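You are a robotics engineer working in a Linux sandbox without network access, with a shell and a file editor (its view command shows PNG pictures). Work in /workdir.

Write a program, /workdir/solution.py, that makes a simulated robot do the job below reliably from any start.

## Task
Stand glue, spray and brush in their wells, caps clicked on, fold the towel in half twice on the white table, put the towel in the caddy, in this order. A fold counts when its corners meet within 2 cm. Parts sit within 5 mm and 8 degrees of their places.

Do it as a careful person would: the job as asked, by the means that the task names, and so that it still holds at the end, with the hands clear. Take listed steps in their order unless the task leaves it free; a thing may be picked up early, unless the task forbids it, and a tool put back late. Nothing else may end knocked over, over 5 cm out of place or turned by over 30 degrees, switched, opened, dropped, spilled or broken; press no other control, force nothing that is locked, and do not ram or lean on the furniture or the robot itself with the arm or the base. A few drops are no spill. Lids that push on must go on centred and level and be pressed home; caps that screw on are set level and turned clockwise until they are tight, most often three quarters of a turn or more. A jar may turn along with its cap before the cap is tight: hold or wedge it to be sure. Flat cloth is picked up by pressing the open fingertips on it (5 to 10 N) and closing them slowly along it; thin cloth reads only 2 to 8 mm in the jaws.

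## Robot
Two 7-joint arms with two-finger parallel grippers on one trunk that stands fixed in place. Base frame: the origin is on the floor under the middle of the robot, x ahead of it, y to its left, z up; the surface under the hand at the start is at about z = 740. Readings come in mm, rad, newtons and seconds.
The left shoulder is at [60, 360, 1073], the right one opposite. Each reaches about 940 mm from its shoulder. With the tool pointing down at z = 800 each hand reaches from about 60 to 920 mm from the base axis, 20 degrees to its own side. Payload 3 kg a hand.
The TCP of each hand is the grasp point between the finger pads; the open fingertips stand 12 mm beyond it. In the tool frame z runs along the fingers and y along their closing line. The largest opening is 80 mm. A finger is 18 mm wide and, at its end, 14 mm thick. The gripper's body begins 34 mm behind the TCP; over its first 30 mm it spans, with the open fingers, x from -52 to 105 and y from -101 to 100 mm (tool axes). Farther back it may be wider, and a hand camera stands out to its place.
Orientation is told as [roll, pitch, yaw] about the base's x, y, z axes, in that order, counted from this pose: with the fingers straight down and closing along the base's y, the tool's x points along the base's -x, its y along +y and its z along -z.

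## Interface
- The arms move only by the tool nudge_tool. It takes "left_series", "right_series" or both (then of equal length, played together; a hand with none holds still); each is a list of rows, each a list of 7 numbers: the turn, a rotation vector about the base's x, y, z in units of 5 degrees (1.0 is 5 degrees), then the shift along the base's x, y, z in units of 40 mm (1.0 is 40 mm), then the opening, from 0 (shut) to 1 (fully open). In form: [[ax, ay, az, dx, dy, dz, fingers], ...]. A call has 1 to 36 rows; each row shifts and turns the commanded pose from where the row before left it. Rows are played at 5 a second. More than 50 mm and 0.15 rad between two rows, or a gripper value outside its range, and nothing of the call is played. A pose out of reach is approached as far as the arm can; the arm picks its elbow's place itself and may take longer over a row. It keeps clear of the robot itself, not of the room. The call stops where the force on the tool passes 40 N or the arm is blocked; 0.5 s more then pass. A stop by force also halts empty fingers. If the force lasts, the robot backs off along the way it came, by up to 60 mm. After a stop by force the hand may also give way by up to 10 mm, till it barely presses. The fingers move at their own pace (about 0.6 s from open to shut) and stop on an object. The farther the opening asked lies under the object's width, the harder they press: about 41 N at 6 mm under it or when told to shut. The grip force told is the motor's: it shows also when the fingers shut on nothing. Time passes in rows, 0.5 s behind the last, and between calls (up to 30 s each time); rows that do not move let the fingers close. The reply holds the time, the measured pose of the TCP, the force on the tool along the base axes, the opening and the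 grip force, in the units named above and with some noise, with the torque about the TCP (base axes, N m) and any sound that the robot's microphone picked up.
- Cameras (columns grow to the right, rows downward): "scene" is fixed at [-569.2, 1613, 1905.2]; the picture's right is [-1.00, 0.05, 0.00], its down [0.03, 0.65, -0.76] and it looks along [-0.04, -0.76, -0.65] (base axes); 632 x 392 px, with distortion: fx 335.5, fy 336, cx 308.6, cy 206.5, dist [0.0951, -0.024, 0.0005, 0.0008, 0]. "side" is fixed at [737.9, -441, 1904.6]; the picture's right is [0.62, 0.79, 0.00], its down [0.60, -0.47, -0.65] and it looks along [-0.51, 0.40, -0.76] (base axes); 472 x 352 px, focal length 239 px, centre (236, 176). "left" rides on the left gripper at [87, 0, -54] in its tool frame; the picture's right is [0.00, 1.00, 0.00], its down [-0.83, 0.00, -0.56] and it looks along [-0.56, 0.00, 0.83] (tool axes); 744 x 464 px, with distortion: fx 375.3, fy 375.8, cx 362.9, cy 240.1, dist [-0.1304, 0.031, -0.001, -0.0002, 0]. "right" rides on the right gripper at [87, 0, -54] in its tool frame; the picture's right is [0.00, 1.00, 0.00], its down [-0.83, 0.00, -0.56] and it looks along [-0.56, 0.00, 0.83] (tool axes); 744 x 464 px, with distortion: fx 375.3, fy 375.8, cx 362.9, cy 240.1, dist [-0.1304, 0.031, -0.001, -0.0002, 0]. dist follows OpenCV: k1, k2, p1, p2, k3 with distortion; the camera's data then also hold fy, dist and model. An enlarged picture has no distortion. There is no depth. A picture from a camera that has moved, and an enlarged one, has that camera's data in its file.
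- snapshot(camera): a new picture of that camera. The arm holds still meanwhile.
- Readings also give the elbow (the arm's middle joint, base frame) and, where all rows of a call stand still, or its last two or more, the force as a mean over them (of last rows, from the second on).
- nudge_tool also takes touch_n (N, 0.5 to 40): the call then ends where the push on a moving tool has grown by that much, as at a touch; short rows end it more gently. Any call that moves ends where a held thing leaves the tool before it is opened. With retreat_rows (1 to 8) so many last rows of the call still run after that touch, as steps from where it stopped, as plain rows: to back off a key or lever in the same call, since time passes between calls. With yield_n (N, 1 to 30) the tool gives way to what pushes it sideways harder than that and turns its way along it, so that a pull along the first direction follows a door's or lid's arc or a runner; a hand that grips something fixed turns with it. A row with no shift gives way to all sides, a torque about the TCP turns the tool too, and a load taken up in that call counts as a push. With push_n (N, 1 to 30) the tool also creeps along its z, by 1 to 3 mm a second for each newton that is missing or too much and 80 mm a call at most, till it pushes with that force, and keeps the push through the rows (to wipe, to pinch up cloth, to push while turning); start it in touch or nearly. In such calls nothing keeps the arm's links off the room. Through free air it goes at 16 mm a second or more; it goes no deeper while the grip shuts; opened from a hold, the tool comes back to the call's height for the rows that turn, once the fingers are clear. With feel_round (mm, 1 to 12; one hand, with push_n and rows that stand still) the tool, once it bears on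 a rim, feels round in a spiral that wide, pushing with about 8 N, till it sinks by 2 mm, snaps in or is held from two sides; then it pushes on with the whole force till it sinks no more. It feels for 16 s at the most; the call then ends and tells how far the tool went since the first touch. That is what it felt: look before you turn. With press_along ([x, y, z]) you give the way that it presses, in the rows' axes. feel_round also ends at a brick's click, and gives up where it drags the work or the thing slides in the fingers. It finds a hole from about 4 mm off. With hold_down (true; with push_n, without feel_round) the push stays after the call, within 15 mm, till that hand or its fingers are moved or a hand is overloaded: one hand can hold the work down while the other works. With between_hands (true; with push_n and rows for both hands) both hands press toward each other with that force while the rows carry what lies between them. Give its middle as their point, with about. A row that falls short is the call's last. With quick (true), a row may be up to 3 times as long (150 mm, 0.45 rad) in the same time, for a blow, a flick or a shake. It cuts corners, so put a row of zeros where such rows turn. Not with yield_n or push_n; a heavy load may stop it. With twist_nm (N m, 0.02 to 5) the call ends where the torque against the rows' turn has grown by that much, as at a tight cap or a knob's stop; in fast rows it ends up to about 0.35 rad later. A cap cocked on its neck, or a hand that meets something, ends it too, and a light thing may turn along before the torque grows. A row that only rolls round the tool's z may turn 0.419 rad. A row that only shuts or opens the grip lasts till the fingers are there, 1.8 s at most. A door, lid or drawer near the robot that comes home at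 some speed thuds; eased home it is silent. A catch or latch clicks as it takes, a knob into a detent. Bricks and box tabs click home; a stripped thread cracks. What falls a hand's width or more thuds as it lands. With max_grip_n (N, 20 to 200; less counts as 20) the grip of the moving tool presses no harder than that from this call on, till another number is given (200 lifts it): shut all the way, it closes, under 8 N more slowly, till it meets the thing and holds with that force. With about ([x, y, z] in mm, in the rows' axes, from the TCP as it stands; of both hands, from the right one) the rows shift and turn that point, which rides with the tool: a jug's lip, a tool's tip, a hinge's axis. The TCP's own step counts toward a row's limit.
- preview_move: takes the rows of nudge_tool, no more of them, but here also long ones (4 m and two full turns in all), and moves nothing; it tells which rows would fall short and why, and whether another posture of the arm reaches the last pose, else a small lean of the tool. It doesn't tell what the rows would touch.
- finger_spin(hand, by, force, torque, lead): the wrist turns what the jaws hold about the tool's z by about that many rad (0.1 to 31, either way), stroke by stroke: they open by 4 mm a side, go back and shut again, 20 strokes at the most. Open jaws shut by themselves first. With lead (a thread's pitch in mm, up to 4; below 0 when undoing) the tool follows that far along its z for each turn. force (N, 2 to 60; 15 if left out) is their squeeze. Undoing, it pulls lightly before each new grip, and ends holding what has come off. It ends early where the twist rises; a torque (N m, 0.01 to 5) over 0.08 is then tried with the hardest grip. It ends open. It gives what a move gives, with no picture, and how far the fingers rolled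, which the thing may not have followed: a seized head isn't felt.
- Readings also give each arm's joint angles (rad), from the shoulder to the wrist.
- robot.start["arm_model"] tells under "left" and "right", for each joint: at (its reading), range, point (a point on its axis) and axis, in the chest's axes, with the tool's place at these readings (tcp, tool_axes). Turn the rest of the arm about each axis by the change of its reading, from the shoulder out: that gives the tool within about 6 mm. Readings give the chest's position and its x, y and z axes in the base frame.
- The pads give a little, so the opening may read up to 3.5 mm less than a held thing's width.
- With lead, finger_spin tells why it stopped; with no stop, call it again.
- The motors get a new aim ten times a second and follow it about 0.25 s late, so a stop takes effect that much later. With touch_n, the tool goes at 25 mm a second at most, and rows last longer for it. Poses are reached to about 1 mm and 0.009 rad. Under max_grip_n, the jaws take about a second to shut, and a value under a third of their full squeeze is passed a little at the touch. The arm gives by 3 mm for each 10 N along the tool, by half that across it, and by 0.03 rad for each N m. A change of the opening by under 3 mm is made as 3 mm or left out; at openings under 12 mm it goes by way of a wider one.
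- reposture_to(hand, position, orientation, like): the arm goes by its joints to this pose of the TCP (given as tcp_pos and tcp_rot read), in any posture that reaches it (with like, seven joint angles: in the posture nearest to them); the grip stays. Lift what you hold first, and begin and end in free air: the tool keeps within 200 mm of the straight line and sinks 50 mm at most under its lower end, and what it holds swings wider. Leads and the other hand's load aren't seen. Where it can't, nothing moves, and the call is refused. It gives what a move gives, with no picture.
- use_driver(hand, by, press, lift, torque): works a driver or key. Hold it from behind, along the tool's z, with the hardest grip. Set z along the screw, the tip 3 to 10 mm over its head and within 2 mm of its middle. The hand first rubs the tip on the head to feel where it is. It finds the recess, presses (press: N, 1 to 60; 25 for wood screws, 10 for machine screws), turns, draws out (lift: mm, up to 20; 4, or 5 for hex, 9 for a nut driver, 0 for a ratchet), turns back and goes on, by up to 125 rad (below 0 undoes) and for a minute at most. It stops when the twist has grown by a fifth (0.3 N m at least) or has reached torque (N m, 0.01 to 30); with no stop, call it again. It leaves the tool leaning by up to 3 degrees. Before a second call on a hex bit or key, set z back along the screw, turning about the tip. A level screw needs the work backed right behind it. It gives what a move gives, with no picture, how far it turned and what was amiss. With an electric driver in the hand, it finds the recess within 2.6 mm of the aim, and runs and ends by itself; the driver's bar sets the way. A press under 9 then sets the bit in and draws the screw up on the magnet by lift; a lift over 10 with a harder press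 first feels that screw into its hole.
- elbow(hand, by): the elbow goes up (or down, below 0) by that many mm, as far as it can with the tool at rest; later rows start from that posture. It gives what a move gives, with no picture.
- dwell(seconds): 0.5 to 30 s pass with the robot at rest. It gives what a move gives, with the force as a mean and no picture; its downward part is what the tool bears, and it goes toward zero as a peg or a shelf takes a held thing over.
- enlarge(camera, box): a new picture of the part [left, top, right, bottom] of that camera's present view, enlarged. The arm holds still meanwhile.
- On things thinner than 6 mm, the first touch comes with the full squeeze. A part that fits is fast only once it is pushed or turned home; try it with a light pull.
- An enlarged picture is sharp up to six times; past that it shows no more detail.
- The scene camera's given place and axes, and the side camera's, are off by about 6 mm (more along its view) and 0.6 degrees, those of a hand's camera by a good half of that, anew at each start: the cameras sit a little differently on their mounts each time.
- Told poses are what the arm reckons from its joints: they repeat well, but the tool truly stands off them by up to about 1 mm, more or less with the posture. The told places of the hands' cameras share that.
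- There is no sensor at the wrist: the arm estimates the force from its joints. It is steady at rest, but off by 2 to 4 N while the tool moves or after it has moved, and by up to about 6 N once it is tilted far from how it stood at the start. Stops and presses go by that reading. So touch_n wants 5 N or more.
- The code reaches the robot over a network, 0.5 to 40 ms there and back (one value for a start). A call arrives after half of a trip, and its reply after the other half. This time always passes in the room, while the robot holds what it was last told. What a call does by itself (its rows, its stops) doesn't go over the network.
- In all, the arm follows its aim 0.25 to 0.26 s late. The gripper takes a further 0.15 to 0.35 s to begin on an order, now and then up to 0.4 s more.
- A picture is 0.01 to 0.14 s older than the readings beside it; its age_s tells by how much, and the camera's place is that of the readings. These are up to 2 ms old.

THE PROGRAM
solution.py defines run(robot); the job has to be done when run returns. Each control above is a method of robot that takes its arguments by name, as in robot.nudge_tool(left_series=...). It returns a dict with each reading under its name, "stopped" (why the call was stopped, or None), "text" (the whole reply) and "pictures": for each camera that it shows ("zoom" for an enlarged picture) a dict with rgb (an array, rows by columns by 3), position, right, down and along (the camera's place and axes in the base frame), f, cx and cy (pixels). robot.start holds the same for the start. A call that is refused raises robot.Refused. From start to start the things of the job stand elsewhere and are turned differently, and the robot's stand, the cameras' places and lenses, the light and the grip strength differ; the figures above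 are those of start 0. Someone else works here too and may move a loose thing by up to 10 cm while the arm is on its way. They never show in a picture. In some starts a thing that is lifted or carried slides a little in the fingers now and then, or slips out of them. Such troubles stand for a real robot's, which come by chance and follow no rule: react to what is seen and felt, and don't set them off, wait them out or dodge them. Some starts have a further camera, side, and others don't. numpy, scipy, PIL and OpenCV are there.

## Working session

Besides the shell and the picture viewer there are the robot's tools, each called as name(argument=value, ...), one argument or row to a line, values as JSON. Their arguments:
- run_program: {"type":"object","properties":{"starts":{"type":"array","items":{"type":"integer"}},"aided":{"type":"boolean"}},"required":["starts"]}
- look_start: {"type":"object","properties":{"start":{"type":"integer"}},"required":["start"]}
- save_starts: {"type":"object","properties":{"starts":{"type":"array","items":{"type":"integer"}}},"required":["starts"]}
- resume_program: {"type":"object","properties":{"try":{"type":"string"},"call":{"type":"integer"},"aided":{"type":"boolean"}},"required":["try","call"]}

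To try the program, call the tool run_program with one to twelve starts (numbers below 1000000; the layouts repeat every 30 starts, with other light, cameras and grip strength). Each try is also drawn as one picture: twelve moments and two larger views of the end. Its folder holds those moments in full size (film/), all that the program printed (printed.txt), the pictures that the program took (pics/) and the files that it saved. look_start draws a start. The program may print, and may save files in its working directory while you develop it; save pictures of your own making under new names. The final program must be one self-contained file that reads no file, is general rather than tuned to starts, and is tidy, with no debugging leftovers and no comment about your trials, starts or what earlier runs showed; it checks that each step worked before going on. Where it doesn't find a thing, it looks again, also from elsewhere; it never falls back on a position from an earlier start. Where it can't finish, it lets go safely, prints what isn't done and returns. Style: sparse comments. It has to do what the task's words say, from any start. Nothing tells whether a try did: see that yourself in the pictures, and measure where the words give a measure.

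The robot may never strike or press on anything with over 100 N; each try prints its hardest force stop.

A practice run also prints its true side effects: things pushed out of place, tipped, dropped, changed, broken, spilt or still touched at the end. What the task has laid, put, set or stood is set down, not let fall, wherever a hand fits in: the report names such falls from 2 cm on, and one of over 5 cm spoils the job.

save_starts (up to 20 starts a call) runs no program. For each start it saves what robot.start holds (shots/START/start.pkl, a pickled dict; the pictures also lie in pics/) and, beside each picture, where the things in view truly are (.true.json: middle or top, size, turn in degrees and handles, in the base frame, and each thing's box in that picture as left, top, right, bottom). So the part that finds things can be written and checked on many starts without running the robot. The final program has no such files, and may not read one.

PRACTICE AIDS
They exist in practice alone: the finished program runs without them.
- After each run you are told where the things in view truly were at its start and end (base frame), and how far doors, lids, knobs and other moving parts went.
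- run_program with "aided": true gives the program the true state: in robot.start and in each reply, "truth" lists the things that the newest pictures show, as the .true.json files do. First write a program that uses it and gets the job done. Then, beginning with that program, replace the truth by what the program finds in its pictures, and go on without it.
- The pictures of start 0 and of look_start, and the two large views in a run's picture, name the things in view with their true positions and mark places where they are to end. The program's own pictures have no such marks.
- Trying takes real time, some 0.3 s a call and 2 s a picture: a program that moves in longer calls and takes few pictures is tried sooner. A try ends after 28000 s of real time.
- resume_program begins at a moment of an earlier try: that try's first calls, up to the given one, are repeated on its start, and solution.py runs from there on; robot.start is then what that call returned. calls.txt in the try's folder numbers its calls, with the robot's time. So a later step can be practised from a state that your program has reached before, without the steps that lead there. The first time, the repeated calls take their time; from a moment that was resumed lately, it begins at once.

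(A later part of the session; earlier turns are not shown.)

```bash
cd /workdir; grep -n -A32 "ACT fold2" runs/115_start58/log.txt | head -75 | cut -c1-260; grep -l "TAKE up" runs/*/log.txt | sed 's/runs.//; s/_start.*//' | uniq -c
```

```text
408:ACT fold2
409-#243 snapshot w1.0 {'camera': 'scene'}
410-#244 nudge_tool w5.3 t312.1 | L [446.5, -181.5, 767.8] r[0, -19, 0] F[-0.3, 0.0, 3.2] w44.1 g0 | R [552.5, -180.0, 769.2] r[0, -19, -180] F[-2.4, -1.3, -1.4] w43.7 g0
411-#245 nudge_tool w3.5 t313.2 | R [553.1, -179.7, 756.5] r[0, -19, -179] F[0.1, -2.2, 2.2] w43.7 g0
412-#246 nudge_tool w2.6 t314.0 | R [553.8, -179.8, 756.3] r[0, -19, -179] F[-1.6, -2.6, 9.9] w43.7 g0
413-#247 nudge_tool w13.9 t317.6 | R [554.6, -179.1, 756.3] r[0, -19, -179] F[0.7, -0.8, 7.9] w4.2 g22
414-#248 nudge_tool w5.3 t318.7 | R [552.9, -180.0, 770.5] r[0, -19, -179] F[-1.2, -1.4, -1.2] w4.2 g22
415-#249 snapshot w0.9 {'camera': 'scene'}
416-TAKE right [[16, 1, 5], [16, 1, 1], [19, 2, 14], [20, 2, 1]] [44.1, 4.2] [3, -1]
417-#250 nudge_tool w6.2 t319.8 | L [447.3, -180.9, 756.5] r[0, -19, 0] F[0.6, 1.8, 6.0] w44.1 g0
418-#251 nudge_tool w3.7 t320.5 | L [447.6, -181.3, 756.3] r[0, -19, 0] F[0.2, 2.2, 11.7] w44.1 g0
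419-#252 nudge_tool w3.8 t321.2 | L [447.3, -181.4, 756.5] r[0, -19, 0] F[1.3, 3.9, 13.9] w44.1 g0
420-#253 nudge_tool w19.8 t325.0 | L [447.6, -182.4, 756.4] r[0, -19, 0] F[-0.1, -0.3, 15.1] w2.7 g22
421-#254 snapshot w1.0 {'camera': 'scene'}
422-TAKE left [[6, 16, 5], [8, 12, 1], [4, 26, 14], [6, 22, 1]] [2.7, 4.2] [15, -2]
423-#255 nudge_tool w8.3 t326.1 | L [446.6, -180.8, 774.5] r[0, -19, 0] F[0.9, 2.4, 1.4] w2.7 g22 | R [552.4, -180.0, 776.4] r[0, -19, -179] F[-0.6, -1.4, -0.1] w4.2 g22
424-#256 snapshot w0.9 {'camera': 'scene'}
425-TAKE up [[5, 18, 5], [7, 15, 1], [6, 23, 14], [8, 19, 1]] [2.7, 4.2] [1, 0]
426-#257 nudge_tool w37.6 t332.2 | L [479.9, -60.8, 929.7] r[0, -19, -90] F[-0.9, 1.8, 1.3] w2.7 g22 | R [479.8, -167.0, 932.0] r[0, -19, 90] F[-0.9, 0.0, 0.3] w4.2 g21
427-HANG [2.7, 4.2]
428-#258 snapshot w1.0 {'camera': 'scene'}
429-REL hang spread 59 / 60 [[10, -2, 32], [-10, -2, 28], [-42, 8, 39], [17, 2, 44]] [2.7, 4.2]
430-#259 preview_move w1.3 every row is in reach
431-  lane -113 [[-82.0, -17.0, -26.0], [76.0, -13.0, 47.0]] beyond 35
432-#260 nudge_tool w49.8 t340.7 | L [549.9, -60.7, 763.0] r[0, -19, -91] F[-3.1, 1.8, 3.9] w3.4 g22 | R [549.6, -167.2, 764.2] r[0, -19, 90] F[-3.2, -0.4, 3.8] w4.2 g21
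433-LAID None
434-#261 snapshot w1.0 {'camera': 'scene'}
435-REL laid spread 26 / 26 [[-2, -3, 2], [-10, -11, 1], [2, 3, 7], [11, 4, 1]] [3.4, 4.2]
436-#262 nudge_tool w5.4 t341.9 | L [550.0, -60.3, 761.5] r[0, -19, -91] F[-1.8, 2.2, 2.9] w30.4 g0 | R [549.5, -166.9, 763.3] r[0, -19, 90] F[-2.6, -0.4, 1.3] w30.0 g0
437-#263 nudge_tool w4.8 t343.0 | L [559.9, -60.0, 794.5] r[0, -19, -90] F[-2.3, 1.0, 1.1] w30.4 g0 | R [560.0, -166.9, 796.3] r[0, -19, 90] F[-0.3, -1.0, -0.3] w30.0 g0
438-#264 snapshot w0.9 {'camera': 'scene'}
439-REL PACKET spread 25 / 25 [[-2, -3, 2], [-10, -12, 1], [2, 3, 7], [10, 4, 1]] [30.4, 30.0]
440-#265 nudge_tool w2.1 t344.9 | L [561.0, -45.0, 889.6] r[0, -19, -90] F[-1.2, 1.9, 2.4] w30.4 g0 | R [560.0, -221.7, 891.3] r[0, -19, 90] F[-0.5, -0.5, -0.4] w30.0 g0
--
603:ACT fold2
604-#384 snapshot w1.1 {'camera': 'scene'}
605-#385 nudge_tool w6.0 t586.8 | L [447.1, -179.0, 765.5] r[0, -19, 1] F[-1.7, 1.4, 0.4] w44.1 g0 J[-1.3, -1.1, 2.3] E47 | R [553.8, -179.2, 767.8] r[-1, -19, -178] F[0.4, 0.1, 0.2] w44.1 g0
606-#386 nudge_tool w2.8 t587.9 | R [554.1, -177.2, 756.3] r[-1, -19, -178] F[0.0, -0.6, 4.5] w44.1 g0
607-#387 nudge_tool w2.3 t588.6 | R [554.3, -177.1, 756.1] r[0, -19, -178] F[-1.9, -0.9, 10.0] w44.1 g0
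608-#388 nudge_tool w16.1 t592.4 | R [555.0, -176.9, 756.1] r[0, -19, -179] F[1.0, -1.2, 9.5] w4.2 g24
609-#389 nudge_tool w3.9 t593.5 | R [553.3, -177.2, 770.8] r[0, -19, -178] F[0.0, -1.2, 1.1] w4.2 g23
610-#390 snapshot w0.9 {'camera': 'scene'}
611-TAKE right [[18, 2, 3], [19, 2, 1], [17, 1, 6], [16, 2, 5]] [44.1, 4.2] [1, 1]
612-#391 nudge_tool w3.1 t594.5 | L [447.5, -180.0, 756.9] r[0, -19, 1] F[-1.6, 4.6, 6.5] w44.1 g0 J[-1.3, -1.1, 2.3] E46
613-#392 nudge_tool w2.3 t595.2 | L [447.4, -180.4, 756.8] r[0, -19, 1] F[-1.0, 4.4, 9.7] w44.1 g0 J[-1.3, -1.1, 2.3] E46
614-#393 nudge_tool w2.1 t595.9 | L [447.5, -180.2, 756.8] r[0, -19, 1] F[-2.7, 3.3, 12.5] w44.1 g0 J[-1.3, -1.1, 2.3] E46
615-#394 nudge_tool w14.7 t599.6 | L [447.6, -180.2, 756.9] r[-1, -19, 1] F[-1.4, 4.1, 11.2] w2.3 g22 J[-1.3, -1.1, 2.3] E46
616-#395 snapshot w0.9 {'camera': 'scene'}
617-TAKE left [[3, 19, 3], [4, 19, 1], [3, 24, 6], [3, 22, 5]] [2.3, 4.2] [11, 1]
618-#396 nudge_tool w5.0 t600.5 | L [447.7, -179.2, 772.9] r[0, -19, 1] F[0.3, 2.4, 1.4] w2.3 g22 J[-1.3, -1.1, 2.3] E50 | R [554.7, -179.2, 774.8] r[0, -19, -179] F[-1.1, -0.4, -0.5] w4.2 g24
619-#397 snapshot w0.8 {'camera': 'scene'}
620-TAKE up [[3, 18, 3], [4, 19, 1], [5, 20, 6], [6, 15, 4]] [2.3, 4.2] [1, 0]
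621-#398 nudge_tool w5.4 t601.6 | L [447.8, -179.8, 757.0] r[0, -19, 1] F[-1.4, 3.1, 13.5] w2.3 g22 J[-1.4, -1.1, 2.3] E46 | R [553.9, -177.0, 770.5] r[0, -19, -178] F[-1.5, 0.2, -0.5] w4.2 g23
622-#399 nudge_tool w8.5 t603.8 | L [447.9, -180.0, 757.1] r[0, -19, 1] F[0.7, -1.1, 6.0] w43.7 g0 J[-1.4, -1.1, 2.3] E46
623-#400 nudge_tool w3.0 t604.5 | L [448.0, -180.3, 756.7] r[0, -19, 1] F[0.4, 2.3, 16.2] w43.7 g0 J[-1.4, -1.1, 2.3] E46
624-#401 nudge_tool w3.1 t605.2 | L [447.9, -180.3, 756.7] r[0, -19, 1] F[0.7, 1.7, 15.0] w43.7 g0 J[-1.4, -1.1, 2.3] E46
625-#402 nudge_tool w2.6 t605.9 | L [447.9, -180.3, 756.7] r[0, -19, 1] F[0.9, 1.2, 13.0] w43.7 g0 J[-1.4, -1.1, 2.3] E45
626-#403 nudge_tool w14.1 t609.7 | L [447.6, -180.2, 756.8] r[0, -19, 2] F[0.2, 3.1, 12.6] w3.0 g22 J[-1.3, -1.1, 2.3] E46
627-#404 snapshot w0.9 {'camera': 'scene'}
628-TAKE left [[1, 20, 3], [1, 25, 1], [10, 24, 5], [15, 16, 5]] [3.0, 4.2] [13, -1]
629-#405 nudge_tool w3.9 t610.6 | L [447.1, -178.8, 772.3] r[0, -19, 1] F[0.1, 1.0, 2.3] w3.0 g21 J[-1.3, -1.1, 2.3] E48 | R [554.4, -179.1, 774.2] r[0, -19, -179] F[-2.2, -0.5, -1.0] w4.2 g23
630-#406 snapshot w0.9 {'camera': 'scene'}
631-TAKE up [[2, 18, 3], [2, 23, 1], [8, 24, 5], [13, 17, 4]] [3.0, 4.2] [2, -1]
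632-#407 nudge_tool w33.9 t617.1 | L [481.1, -59.1, 928.0] r[0, -19, -90] F[-1.7, 2.5, 0.6] w2.7 g20 J[-1.9, -0.3, 2.6] E216 | R [481.9, -167.7, 929.3] r[0, -19, 90] F[-2.2, 1.7, 0.7] w4.2 g22
633-HANG [2.7, 4.2]
634-#408 snapshot w0.9 {'camera': 'scene'}
635-REL hang spread 53 / 53 [[-12, 6, 32], [20, -14, 32], [12, 10, 43], [-32, -6, 34]] [2.7, 4.2]
--
891:ACT fold2
892-#596 snapshot w0.9 {'camera': 'scene'}
893-#597 nudge_tool w3.5 t993.8 | L [446.4, -181.7, 766.4] r[0, -19, 1] F[-1.8, 2.7, 2.8] w43.7 g0 J[-1.3, -1.1, 2.3] E47 | R [554.4, -183.0, 769.6] r[0, -19, -179] F[-1.0, -0.9, -0.4] w44.1 g0
894-#598 nudge_tool w1.8 t995.0 | R [554.3, -181.7, 756.3] r[0, -19, -179] F[-2.4, -1.1, 3.4] w44.1 g0
895-#599 nudge_tool w1.5 t995.7 | R [554.3, -181.6, 756.2] r[0, -19, -180] F[-3.1, -1.8, 9.4] w44.1 g0
896-#600 nudge_tool w9.1 t999.2 | R [555.0, -181.0, 756.0] r[0, -18, -180] F[0.8, -1.8, 9.1] w4.2 g23
897-#601 nudge_tool w3.8 t1000.5 | R [553.6, -181.9, 770.1] r[0, -19, -180] F[-1.9, -1.0, 0.0] w4.2 g23
      1 102
      1 103
      1 104
      1 105
      1 106
      9 107
      1 108
      1 110
      1 111
      9 113
     12 115
```

```bash
cd /workdir; for n in 33 34 35 36 37 38 39 40 41 42 43 44 45 46 47 48 49 50 51 52 53 54 55 56 57 58; do echo "--- e$n"; cat dev/e$n.py | cut -c1-200; done | head -330
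```

```text
--- e33
def run(robot):
    g, b = resumed(robot); f = Folder(b); f.place = tc(g).mean(0) + (80, 0, 0)
    s = f.look(400); mid = s.box.mean(0); a0 = wrap(heading(s.lengthwise()) + 90, 180) + 180; span = s.sides[0] - 2 * 14
    cl(g, 'strip'); log('MID', mid, a0)
    P = lambda p, z, a, t: abreast(at(p, z), a, span, t)
    for t in ((-15, -15), (-10, -20), (-20, -10), (-20, -20), (-10, -10)):
        ok = g.can(f.approach(P(mid, PRESS + 2.5, a0, t)) + [P(mid, 940, a0, t)] + [P(vec(450, mid[1], 0), 940, a, t) for a in (150, 120, 90)])
        log('CAN', t, ok, gap(P(mid, PRESS, a0, t)))
        if ok: break
    else: return
    f.nip(P(mid, PRESS + 2.5, a0, t), 48)
    cl(g, 'nipped'); pics(g, 'nipped')
    g.play([P(mid, 830, a0, t)], speed=100); cl(g, 'half')
    g.play([P(mid, 940, a0, t)], speed=100); g.wait(1); cl(g, 'hang'); pics(g, 'hang')
    x = 420; y = mid[1]
    g.play([P(vec(x, y, 0), 935, a, t) for a in np.linspace(a0, 90, 7)[1:]], speed=100, spin=0.1); g.wait(1); zoomat(g, vec(x, y, 860), 'hang')
    g.play([P(vec(x + a, y, 0), z, 90, t) for a, z in ((40, 895), (100, 860), (180, 800), (210, 770), (230, 763))], speed=150)
    cl(g, 'laid')
    g.play([{h: (None, None, 30) for h in HANDS}]); g.play([P(vec(x + 240, y, 0), 830, 90, t)], speed=80); cl(g, 'up'); f.part()
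    f.place = vec(x + 150, y, 0); f.look(400)
--- e34
def rel(g, note):
    c = tc(g); m = np.median(c, axis=0); log('REL', note, spread(c), [I(q - at(m, 740)) for q in c], 'len', round(abs(m[0] - g.pos('left')[0])))
def run(robot):
    g, b = resumed(robot); f = Folder(b); y = -123; t = (-15, -15); span = 131
    def P(x, z, roll=0): return {h: (p, turn((0, 1, 0), roll) @ a) for h, (p, a) in abreast(vec(x, y, z), 90, span, t).items()}
    for roll in (0, 30, 50):
        for sg, x0 in ((1, 380), (-1, 680)):
            g.play([P(x0, 935, sg * roll)], speed=150); g.play([P(x0, 912, sg * roll)], speed=100); g.wait(1)
            a = 0
            for da, z in ((60, 880), (50, 845), (40, 820), (30, 800), (30, 785), (30, 772)):
                if z < 760 + roll * 0.9 - 20: break
                a += da; st = g.play([P(x0 + sg * a, z, sg * roll)], speed=120)
                if st: log('NOTE', st)
                if z < 850: rel(g, 'roll %d z %d dir %d' % (roll, z, sg))
            pics(g, 'laid', ['left'])
            g.play([P(g.aim['left'][0][0] - sg * 100, 935)], speed=150)
--- e35
V = [dict(inset=14, jaw=44, force=8, t=(-10, -18), w=5.5), dict(inset=14, jaw=44, force=8, t=(-10, -18), w=4.0)]
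def run(robot):
    v = variant(V)
    g, b = resumed(robot); f = Folder(b)
    mid = vec(567, -123.4, 0); a0 = 180; span = 159 - 2 * v['inset']; t = v['t']
    def P(p, z, a, roll=0): return {h: (q, turn(toward(a), roll) @ ax) for h, (q, ax) in abreast(at(p, z), a, span, t).items()}
    f.press(P(mid, PRESS + 2.5, a0), v['jaw'], v['force'])
    g.play([{h: (None, None, v['w']) for h in HANDS} | {'rows': 8, 'slow': True}, {h: () for h in HANDS} | {'rows': 2}]); niplog(g, HANDS, X['before'])
    cl(g, 'nipped')
    g.play([P(mid, 935, a0)], speed=100); g.wait(0.5); rel(g, 'hang'); pics(g, 'hang', ['left']); niplog(g, HANDS, X['before'])
    g.play([P(vec(420, mid[1], 0), 930, a) for a in np.linspace(a0, 90, 7)[1:]], speed=100, spin=0.1)
    for sg, x0, roll in ((1, 400, 0), (-1, 680, 0), (1, 380, 25), (-1, 680, 25)):
        g.play([P(vec(x0, mid[1], 0), 930, 90), P(vec(x0, mid[1], 0), 912, 90)]); g.wait(0.5)
        g.play([P(vec(x0 + sg * a, mid[1], 0), z, 90, sg * roll * k) for a, z, k in ((70, 888, .5), (130, 850, 1), (195, 790, 1), (220, 764 + roll / 4, 1))], speed=150)
        rel(g, 'laid %d %d' % (sg, roll)); 
        if roll == 0: pics(g, 'laid', ['left'])
        g.play([P(vec(x0 + sg * 120, mid[1], 0), 930, 90)])
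--- e36
def run(robot):
    g, b = resumed(robot); f = Folder(b)
    mid = vec(567, -123.4, 0); a0 = 180; span = 159 - 2 * 12
    def P(p, z, a, t, roll=0): return {h: (q, turn(toward(a), roll) @ ax) for h, (q, ax) in abreast(at(p, z), a, span, t).items()}
    f.nip(P(mid, PRESS + 3, a0, (-20, -20)), 44, 8)
    g.play([P(mid, 935, a0, (-20, -20))], speed=100); rel(g, 'hang'); pics(g, 'hang', ['left'])
    g.play([P(vec(420, mid[1], 0), 930, a, (-20, -20)) for a in np.linspace(a0, 90, 7)[1:]], speed=100, spin=0.1)
    for t in ((-10, -20), (-2, -20)):
        g.play([P(vec(420, mid[1], 0), 930, 90, t)], speed=50); rel(g, 't %d' % t[0]); pics(g, 't%d' % t[0], ['left'])
    for sg, x0, roll in ((1, 400, 0), (-1, 680, 0), (1, 380, 20), (-1, 680, 25)):
        g.play([P(vec(x0, mid[1], 0), 930, 90, t), P(vec(x0, mid[1], 0), 912, 90, t)]); g.wait(0.5)
        g.play([P(vec(x0 + sg * a, mid[1], 0), z, 90, t, sg * roll * k) for a, z, k in ((70, 888, .5), (130, 850, 1), (195, 790, 1), (220, 764 + roll / 4, 1))], speed=150)
        rel(g, 'laid %d %d' % (sg, roll)); 
        if roll == 0: pics(g, 'laid', ['left'])
        g.play([P(vec(x0 + sg * 120, mid[1], 0), 930, 90, t)])
    pics(g, 'last', ['left'])
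--- e37
V = [dict(jaw=80), dict(jaw=60)]
def run(robot):
    v = variant(V)
    g, b = resumed(robot); f = Folder(b); y = -123; span = 135; t = (-8, -20); mid = vec(567, -123.4, 0)
    f.nip(abreast(at(mid, PRESS + 3), 180, span, (-17, -17)), v['jaw'], 8); cl(g, 'nipped')
    g.play([abreast(at(mid, 935), 180, span, (-17, -17))], speed=100); rel(g, 'hang'); pics(g, 'hang', ['left'])
    g.play([abreast(vec(500, y, 930), a, span, (-17, -17)) for a in np.linspace(180, 90, 7)[1:]], speed=100, spin=0.1)
    def P(x, z, roll=0): return {h: (q, turn((0, 1, 0), roll) @ ax) for h, (q, ax) in abreast(vec(x, y, z), 90, span, t).items()}
    dz = (44 - v['jaw']) / 2
    for sg, x0, roll in ((-1, 720, 45), (1, 330, 45), (-1, 720, 30), (-1, 720, 0), (1, 400, 0)):
        legs = [P(x0, 935), P(x0, 930, sg * roll)]
        path = [(0, 905 + dz, roll), (60, 880 + dz, roll), (110, 850 + dz, roll), (150, 812, min(roll, 45)), (190, 778, min(roll, 25)), (210, 764, min(roll, 10))]
        g.play(legs, spin=0.1); g.wait(0.5); rel(g, 'rolled')
        g.play([P(x0 + sg * a, z, sg * r) for a, z, r in path], speed=120); rel(g, 'laid %d %d' % (sg, roll))
        if roll == 45: pics(g, 'laid', ['left'])
        g.play([P(g.aim['left'][0][0] - sg * 110, 935)])
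--- e38
def main(robot):
    g, b, f, rng = begin(robot)
    s = f.spread(); log('FLAT at call', _N[0])
    if not f.first_fold(s): return
    s = f.look(420); log('STRIP at call', _N[0])
    if not f.second_fold(s): return
    s = f.look(350); log('PACKET at call', _N[0])
--- e39
def cz(g, note):
    c = tc(g); log('C', note, [I(q) for q in c], 'L', I(g.pos('left')), 'R', I(g.pos('right')), [round(g.force(h)[2]) for h in HANDS]); return c
def run(robot):
    g, b = resumed(robot); f = Folder(b)
    c = cz(g, 'start'); zoomat(g, c.mean(0), 'a', r=50)
    g.wait(30); c = cz(g, '30s'); g.wait(30); c = cz(g, '60s')
    far = sorted(sorted(c, key=lambda q: -q[0])[:2], key=lambda q: -q[1])
    def P(dx, z, jaw=None): return {h: (vec(q[0] + dx, q[1] - SIDE[h] * 12, z), tool(-90 * SIDE[h]), jaw) for h, q in zip(HANDS, far)}
    for h in ('right', 'left'): g.travel(h, P(-40, 830)[h][0], P(0, 0)[h][1], 0, height=890)
    pics(g, 'before')
    g.play([P(-25, 762)], speed=80); cz(g, 'behind')
    g.play([P(-5, 758)], speed=40); cz(g, 'pushed')
    g.play([P(5, 752)], speed=20); cz(g, 'pat')
    g.play([P(5, 830)], speed=80); cz(g, 'up')
    pics(g, 'after')
    g.wait(10); cz(g, '10s')
--- e40
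V = [dict(il=26, ir=14, F=8), dict(il=26, ir=14, F=8), dict(il=26, ir=14, F=14), dict(il=26, ir=14, F=14), dict(il=36, ir=24, F=10), dict(il=36, ir=24, F=10)]
def press2(f, poses, jaw, force):
    g = f.rig; f.go(f.approach(poses) + [{h: (p + 14 * UP, None, jaw) for h, (p, _) in poses.items()} | {"speed": 100}])
    lag = {h: np.clip(g.aim[h][0] - g.pos(h), -2, 2) for h in poses}; free = {h: g.force(h)[2] for h in poses}
    g.play([{h: (p + lag[h] + 3.5 * UP,) for h, (p, _) in poses.items()}], speed=30)
    for k in range(3):
        push = {h: g.force(h)[2] - free[h] for h in poses}; log('PUSH', {h: (round(v, 1), g.pos(h)[2]) for h, v in push.items()})
        if all(abs(v - force) < 1.5 for v in push.values()): break
        g.play([{h: (g.aim[h][0] + 0.33 * (push[h] - force) * UP,) for h in poses}], speed=25)
def take(g, c0, note):
    c = tc(g); m = c0[:, 1].mean(); o = sorted(range(4), key=lambda k: (c0[k, 1] > m, c0[k, 0]))
    log('TAKE', note, 'R(out,in) L(out,in)', [I([c[k, 0] - c0[k, 0], (c[k, 1] - c0[k, 1]) * np.sign(m - c0[k, 1]), c[k, 2] - 740]) for k in o], [g.width(h) for h in HANDS], [round(g.force(h)[2]) for h
def main(robot):
    v = variant(V); g, b = resumed(robot); f = Folder(b); c0 = tc(g); f.place = c0.mean(0) + (78, 0, 0)
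    s = f.look(420); mid, across, span = f.midline(s, s.lengthwise(), 0)
    mid = mid + toward(across) * (v['ir'] - v['il']) / 2; span -= v['il'] + v['ir']; t = (-17, -17) if span > 110 else (-19, -19)
    press2(f, abreast(at(mid, PRESS + 3), across, span, t), 80, v['F'])
    g.play([{h: (None, None, 0) for h in HANDS}], max_grip_n=40); take(g, c0, 'shut')
    g.play([{h: (g.aim[h][0] + 3 * UP, None, 0) for h in HANDS}, {**{h: () for h in HANDS}, "rows": 2}], max_grip_n=200); take(g, c0, 'hard')
    pics(g, 'bite', ['left'])
    g.play([abreast(at(mid, 935), across, span, t)], speed=100); take(g, c0, 'hang'); pics(g, 'hang', ['left'])
    y = f.side - 90
    g.play([abreast(vec(500, y, 930), a, span, t) for a in np.linspace(across, 90, 7)[1:]], speed=100, spin=0.1)
    f.lay(span, (-12, -20) if span > 110 else t, 330, 1, y, X['path2']); rel(g, 'PACKET'); f.look(350)
--- e41
exec(open('/workdir/dev/e40.py').read().split('def main')[0])
def zj(g, note, h='left'):
    z = g.call('enlarge', camera=h, box=[273, 250, 453, 460])['pictures']['zoom']['rgb']; cv2.imwrite('pic_%03d_%s.png' % (_N[0], note), np.clip(255 * (z[..., ::-1] / 200.) ** 0.6, 0, 255).astype(np.u
def main(robot):
    v = dict(il=14, ir=12, F=14); g, b = resumed(robot); f = Folder(b); c0 = tc(g); f.place = c0.mean(0) + (78, 0, 0)
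    s = f.look(420); mid, across, span = f.midline(s, s.lengthwise(), 0)
    mid = mid + toward(across) * (v['ir'] - v['il']) / 2; span -= v['il'] + v['ir']; t = (-8, -20)
    press2(f, abreast(at(mid, PRESS + 3), across, span, t), 80, v['F'])
    for j in (55, 30, 14, 0):
        g.play([{h: (None, None, j) for h in HANDS} | {'rows': 4, 'slow': True}], max_grip_n=200); take(g, c0, 'jaw %d' % j); zj(g, 'j%d' % j)
    for z in (765, 800, 860, 935):
        g.play([abreast(at(mid, z), across, span, t)], speed=60); take(g, c0, 'z%d' % z); zj(g, 'z%d' % z)
    g.wait(10); take(g, c0, '10s')
--- e42
V = [dict(j1=18, j2=58), dict(j1=18, j2=58), dict(j1=0, j2=46), dict(j1=0, j2=46)]
def main(robot):
    v = dict(il=16, ir=12, F=11) | variant(V); g, b = resumed(robot); f = Folder(b); c0 = tc(g); f.place = c0.mean(0) + (78, 0, 0)
    s = f.look(420); mid, across, span = f.midline(s, s.lengthwise(), 0)
    mid = mid + toward(across) * (v['ir'] - v['il']) / 2; span -= v['il'] + v['ir']; t = (-8, -20)
    free = press2(f, abreast(at(mid, PRESS + 3), across, span, t), 44, v['F'])
    g.play([{h: (None, None, v['j1']) for h in HANDS}], max_grip_n=40); take(g, c0, 'first'); zj(g, 'first')
    down = {h: (g.aim[h][0],) for h in HANDS}
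    g.play([{h: (g.aim[h][0] + 3.5 * UP,) for h in HANDS}, {h: (g.aim[h][0] + 8 * UP, None, v['j2']) for h in HANDS} | {'rows': 4}]); take(g, c0, 'open'); zj(g, 'open')
    g.play([down], speed=25); settle(g, HANDS, free, v['F'])
    g.play([{h: (None, None, 0) for h in HANDS}], max_grip_n=40); take(g, c0, 'shut')
    g.play([{h: (g.aim[h][0] + 3 * UP, None, 0) for h in HANDS}, {**{h: () for h in HANDS}, "rows": 2}], max_grip_n=200); zj(g, 'bite')
    g.play([abreast(at(mid, 935), across, span, t)], speed=100); take(g, c0, 'hang'); zj(g, 'hang')
    y = f.side - 90
    g.play([abreast(vec(500, y, 930), a, span, t) for a in np.linspace(across, 90, 7)[1:]], speed=100, spin=0.1)
    f.lay(span, t, 330, 1, y, X['path2']); rel(g, 'PACKET')
--- e43
V = [dict(at='crease2'), dict(at='stack'), dict(at='centre'), dict(at='crease1')]
def top(f, note):
    s = f.look(330); rel(f.rig, note); return s
def main(robot):
    v = variant(V); g, b = resumed(robot); f = Folder(b); c0 = tc(g); f.place = c0.mean(0) + (78, -78, 0)
    s = top(f, 'before'); f.stand_by('right'); far, near = s.ends(vec(1, 0, 0))
    p, out, L = dict(crease2=((far['left'] + far['right']) / 2, 0, 150), crease1=((far['right'] + near['right']) / 2, -90, 150), stack=(near['left'], 135, 205), centre=(far['right'], -45, 205))[v['at'
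    inset = 15 if L < 200 else 24; h = 'left'
    yaw = out - 90 if out != 135 and out != -90 else out - 270 if out == 135 else 0
    if out == -45: yaw = 45
    side = 1 if wrap(yaw - out + 90) == 0 else -1
    pose = (at(p - inset * toward(out), PRESS + 5), tool(yaw)); mark(v['at'], [pose[0]])
    press2(f, {h: pose}, 52, 11)
    g.play([{h: (None, None, 0)}], max_grip_n=40); g.play([{h: (g.aim[h][0] + 3 * UP, None, 0)}, {h: (), "rows": 2}], max_grip_n=200); rel(g, 'nipped'); zj(g, 'nip')
    g.play([{h: (at(p - 40 * toward(out), 800),)}], speed=60); rel(g, 'low'); pics(g, 'low', [h])
    g.play([{h: (at(p - 70 * toward(out), 760 + L + 25),)}], speed=80); rel(g, 'hang'); pics(g, 'hang', [h])
    def P(a, z, roll): return {h: (vec(380 + a, -100, z), turn((0, 1, 0), roll) @ tool(-90 * side))}
    e = L - 150
    g.play([{h: q} for q in sweep(h, g.aim[h], P(0, 935 + e, 0)[h])] + [P(0, 930 + e, 45)], speed=100, spin=0.1); g.wait(1)
    g.play([P(*q) for q in [(0, 900 + e, 45), (50 + e / 3, 870 + e / 2, 45), (100 + e, 835, 45), (130 + e, 812, 45), (165 + e, 778, 25), (180 + e, 764, 10)]], speed=100); rel(g, 'laid')
    f.let_go([h], 30, (10, 0, 0)); f.place = vec(480, -100, 0); top(f, 'after')
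--- e44
V = [dict(slide=0, jaw=52, inset=15, dip=0, z=795), dict(slide=1, jaw=44, inset=12, dip=6, z=795)]
def top(f, note, h='left', p=None):
    g = f.rig; v = f.bench.overlook(h, p, 300, -90); s = find_sheet(v, 900); draw_sheet(g, v, s); rel(g, note); return s
def main(robot):
    v = variant(V); g, b = resumed(robot); f = Folder(b); c0 = tc(g); h = 'left'
    f.stand_by('right'); s = top(f, 'before', p=c0.mean(0) + (78, -78, 0)); far, near = s.ends(vec(1, 0, 0))
    m, out = s.box.mean(0), heading(s.axis(vec(1, 0, 0)))
    if v['slide']:
        press2(f, {h: (at(m, PRESS + 7), tool(out - 90))}, 80, 8); z = g.aim[h][0][2]; rel(g, 'pressed')
        m2 = vec(430, -70, 0); g.play([{h: (at(m + (m2 - m) * k, z), tool(out - 90 + (90 - out) * k))} for k in (.25, .5, .75, 1)], speed=80, spin=0.1); rel(g, 'slid')
        g.move(h, at(m2, 830)); s = top(f, 'slid', p=m2); m, out = s.box.mean(0), heading(s.axis(vec(0, 1, 0)))
    R = 82 - v['inset']
    pose = (at(m + R * toward(out), PRESS + 4), nip_axes(toward(out), 1, 0, v['dip'])); mark('nip', [pose[0]])
    press2(f, {h: pose}, v['jaw'], 11)
    g.play([{h: (None, None, 0)}], max_grip_n=40); g.play([{h: (g.aim[h][0] + 3 * UP, None, 0)}, {h: (), "rows": 2}], max_grip_n=200); rel(g, 'nipped'); zj(g, 'nip')
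    def P(p, a, z, roll=0): return {h: (at(p, z), turn(np.cross(UP, toward(a)), -roll) @ tool(a - 90))}
    g.play([P(m + R * toward(out), out, 775)], speed=50)
    if not v['slide']:
        g.play([P(m + R * toward(a), a, 775) for a in np.linspace(out, 105, 8)], speed=80, spin=0.1); rel(g, 'turned'); pics(g, 'turned', [h])
    z = v['z']; end = b.caddy.place((-66, -8, 0))
    g.play([P((425, 40), 95, z), P((425, 100), 85, z)], speed=80); rel(g, 'rim'); pics(g, 'rim', [h])
    g.play([P((435, 160), 72, z), P((460, 225), 60, z), P(end - 15 * toward(52), 52, z - 10), P(end, 52, 766)], speed=80); rel(g, 'in'); pics(g, 'in', [h])
    free = {h: g.force(h)[2]}; g.move(h, at(end, 760), speed=20); settle(g, [h], free, 7); rel(g, 'down')
    g.play([{h: (None, None, v['jaw'])}]); rel(g, 'opened'); g.move(h, at(end, 900), speed=80); top(f, 'after', p=b.caddy.place((0, 0, 0)))
--- e45
V = [dict(jaw=52, inset=24, z=800)]
def topv(f, note, h='left', p=None):
    g = f.rig; v = f.bench.overlook(h, p, 300, -120); s = find_sheet(v, 900); draw_sheet(g, v, s); rel(g, note); return s
def main(robot):
    v = variant(V); g, b = resumed(robot); f = Folder(b); c0 = tc(g); h = 'left'
    f.stand_by('right'); s = topv(f, 'before', p=c0.mean(0) + (78, -78, 0))
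    m = s.box.mean(0); out = heading(s.axis(vec(1, 0, 0))) - 45
    press2(f, {h: (at(m, PRESS + 7), tool(out - 90))}, 80, 8); z = g.aim[h][0][2]
    m2 = vec(560, -230, 0); g.play([{h: (at(m + (m2 - m) * k, z), tool(out - 90 + (135 - out) * k))} for k in (.25, .5, .75, 1)], speed=120, spin=0.145); rel(g, 'slid')
    g.move(h, at(m2, 830)); c = tc(g).mean(0); m = at(LAST['towel']['centre'], 0); out = heading(m - c); c = m + 112 * toward(out)
    R = norm(c - m) - v['inset']
    pose = (at(m + R * toward(out), PRESS + 5), tool(out - 270)); mark('nip', [pose[0]])
    press2(f, {h: pose}, v['jaw'], 11)
    g.play([{h: (None, None, 0)}], max_grip_n=40); g.play([{h: (g.aim[h][0] + 3 * UP, None, 0)}, {h: (), "rows": 2}], max_grip_n=200); rel(g, 'nipped'); zj(g, 'nip')
    def P(p, a, z): return {h: (at(p, z), tool(a - 270))}
    p = m + R * toward(out); z = v['z']
    g.play([P(p + 10 * toward(out), out, z), P(p + 120 * toward(out), out, z)], speed=80); rel(g, 'dragged'); pics(g, 'drag', [h])
    p = p + 120 * toward(out); legs = []
    for a in np.linspace(out, 90, 6)[1:]: p = p + 18 * toward(a); legs.append(P(p, a, z))
    g.play(legs, speed=80); rel(g, 'curved')
    m = p - R * toward(95); g.play([P(m + R * toward(a), a, 780) for a in np.linspace(90, 45, 4)], speed=80); rel(g, 'turned'); pics(g, 'turn', [h])
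    end = g.aim[h][0] + 5 * toward(45)
    g.move(h, at(end, 766), speed=50); free = {h: g.force(h)[2]}; g.move(h, at(end, 756), speed=20); settle(g, [h], free, 7); rel(g, 'down')
    g.play([{h: (None, None, v['jaw'])}]); rel(g, 'opened'); g.move(h, at(end, 900), speed=80); topv(f, 'after', p=m)
--- e46
def main(robot):
    g = Rig(robot); b = Bench(g)
    g.travel('left', vec(430, 280, 1000), tool(-90), FULL, height=930); g.look('left')
    b.measure_table(); Stower(b).run(); log('STOWED at call', _N[0], g.read['time'])
--- e47
_carry = Stower.carry
DROP = {}
def carry(self, end):
    n = self.held.name; rng = DROP['rng']
    if n not in DROP:
        DROP[n] = rng.random() < DROP['p'].get(n, 0.7)
        if DROP[n]:
            a = self.pose(); f = rng.uniform(0.2, 1.0); h = self.hand
            b = sweep(h, a, end, 20)[int(f * 19)]
            _carry(self, (at(b[0], end[0][2]), b[1]))
            self.rig.play([{h: (self.rig.aim[h][0] + unit(at(end[0] - a[0], 0)) * 30, None, self.rig.width(h) + 10)}], speed=50)
            self.rig.wait(1); log('NOTE dropped', n, round(f, 2), 'call', _N[0]); raise Failed('dropped')
    return _carry(self, end)
Stower.carry = carry
def main(robot):
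    DROP.update(rng=np.random.default_rng(int(abs(robot.start['left_tcp_pos'][0]) * 10)), p={'glue': .4, 'spray': .4, 'brush': .5, 'glue cap': 1, 'spray cap': 1})
    g = Rig(robot); b = Bench(g)
    g.travel('left', vec(430, 280, 1000), tool(-90), FULL, height=930); g.look('left')
    b.measure_table(); Stower(b).run(); log('STOWED at call', _N[0], g.read['time'])
--- e48
def main(robot):
    g = Rig(robot); b = Bench(g)
    g.travel('left', vec(430, 280, 1000), tool(-90), FULL, height=930); g.look('left')
    b.measure_table(); Stower(b).run(); log('STOWED at call', _N[0], g.read['time'])
    f = Folder(b); s = f.spread(); log('FLAT at call', _N[0])
    if not f.first_fold(s): return
    s = f.look(420); log('STRIP at call', _N[0])
--- e49
def prof(g, note, c0, h='left', pic=True):
    c = tc(g); o = sorted(range(4), key=lambda k: (c0[k, 1] < c0[:, 1].mean(), c0[k, 0]))
    log('P', note, 'L near,far R near,far', [I([c[k, 0], c[k, 2] - 740]) for k in o], 'hand', I(g.pos('left')))
    if pic: z = g.call('snapshot', camera=h)['pictures'][h]['rgb']; cv2.imwrite('pic_%03d_%s.png' % (_N[0], note), z[60:, 100:640, ::-1])
V = ['edge', 'drag']
def main(robot):
    v = variant(V)
    g, b = resumed(robot); f = Folder(b); c0 = tc(g); f.place = c0.mean(0); s = f.look()
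    middle, across, span = f.midline(s, s.axis(vec(1, 0, 0)), 16)
    f.nip(abreast(at(middle, PRESS), across, span, (0, 0)), 44)
    g.play([abreast(at(middle, 930), across, span, (0, 0))], speed=110)
    y, E = f.lane(), b.near
    def P(x, z, roll): return {h: (p, turn((0, 1, 0), roll) @ axes) for h, (p, axes) in abreast(vec(x, y, z), 90, span, (0, 0)).items()}
    if v == 'edge':
        g.play([P(420, 930, 20), P(E - 10, 930, 45)], speed=150); prof(g, 'hang', c0)
        path = [(E - 10, 825, 45), (E + 50, 820, 45), (E + 110, 815, 45), (E + 150, 810, 40), (560, 795, 20), (610, 770, 5), (632, 760, 0)]
    else:
        g.play([P(372, 930, 0)], speed=150); g.wait(1); prof(g, 'hang', c0)
        path = [(390, 897, 0), (450, 887, 0), (510, 875, 0), (560, 845, 0), (600, 805, 0), (640, 770, 0), (660, 760, 0)]
    for p in path:
        stop = g.play([P(*p)], speed=120); prof(g, 'x%d' % p[0] + str(stop or ''), c0)
--- e50
def main(robot):
    g, b = resumed(robot); f = Folder(b); c0 = tc(g); f.place = c0.mean(0); s = f.look()
    if not f.first_fold(s): return
    s = f.look(420); log('STRIP at call', _N[0])
    if not f.second_fold(s): return
    s = f.look(350); log('PACKET at call', _N[0])
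--- e51
def take(g, c0, note):
    c = tc(g); m = c0[:, 1].mean(); o = sorted(range(4), key=lambda k: (c0[k, 1] > m, -c0[k, 2]))
    log('TAKE', note, [I([c[k, 0] - c0[k, 0], (c[k, 1] - c0[k, 1]) * np.sign(m - c0[k, 1]), c[k, 2] - 740]) for k in o], [g.width(h) for h in HANDS], [round(g.force(h)[2]) for h in HANDS])
def zj(g, note, h='left'):
    z = g.call('enlarge', camera=h, box=[273, 250, 453, 460])['pictures']['zoom']['rgb']; cv2.imwrite('pic_%03d_%s.png' % (_N[0], note), np.clip(255 * (z[..., ::-1] / 200.) ** 0.6, 0, 255).astype(np.u
V = [dict(G=20, jl=80, il=20, lift=14), dict(G=20, jl=62, il=20, lift=14)]
def main(robot):
    v = dict(il=16, ir=12, F=11, jl=44, jr=44, lift=8, G=40, to=0) | variant(V); g, b = resumed(robot); f = Folder(b); c0 = tc(g); f.place = c0.mean(0) + (78, 0, 0)
    s = f.look(420); middle, across, span = f.midline(s, s.lengthwise(), (v['il'], v['ir']))
    poses = abreast(at(middle, PRESS + 3), across, span, (-17, -17))
    legs = f.fold_legs(middle, across, span, (-17, -17), [(-17, -17), (-12, -20), (-8, -20)])
    f.go(f.approach(poses) + [{h: (p + 14 * UP, None, v['j' + h[0]]) for h, (p, _) in poses.items()} | {"speed": 100}])
    lag = {h: np.clip(g.aim[h][0] - g.pos(h), -2, 2) for h in poses}; free = {h: g.force(h)[2] for h in poses}
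    for h in HANDS[::-1]:
        g.play([{h: (poses[h][0] + lag[h] + UP,)}], speed=30); f.settle([h], free, v['F'])
        g.play([{h: (None, None, v['to'] * (h == 'left'))}], max_grip_n=v['G'])
        if h == 'right': g.shift(h, v['lift'] * UP, speed=40)
        take(g, c0, h)
    zj(g, 'shut')
    for z in (762, 860):
        g.play([abreast(at(middle, z), across, span, (-17, -17))], speed=80); take(g, c0, 'z%d g%d' % (z, g.read['left_grip_force'])); zj(g, 'z%d' % z)
    f.fold(legs); rel(g, 'PACKET'); f.look(350)
--- e52
def take(g, c0, note):
```

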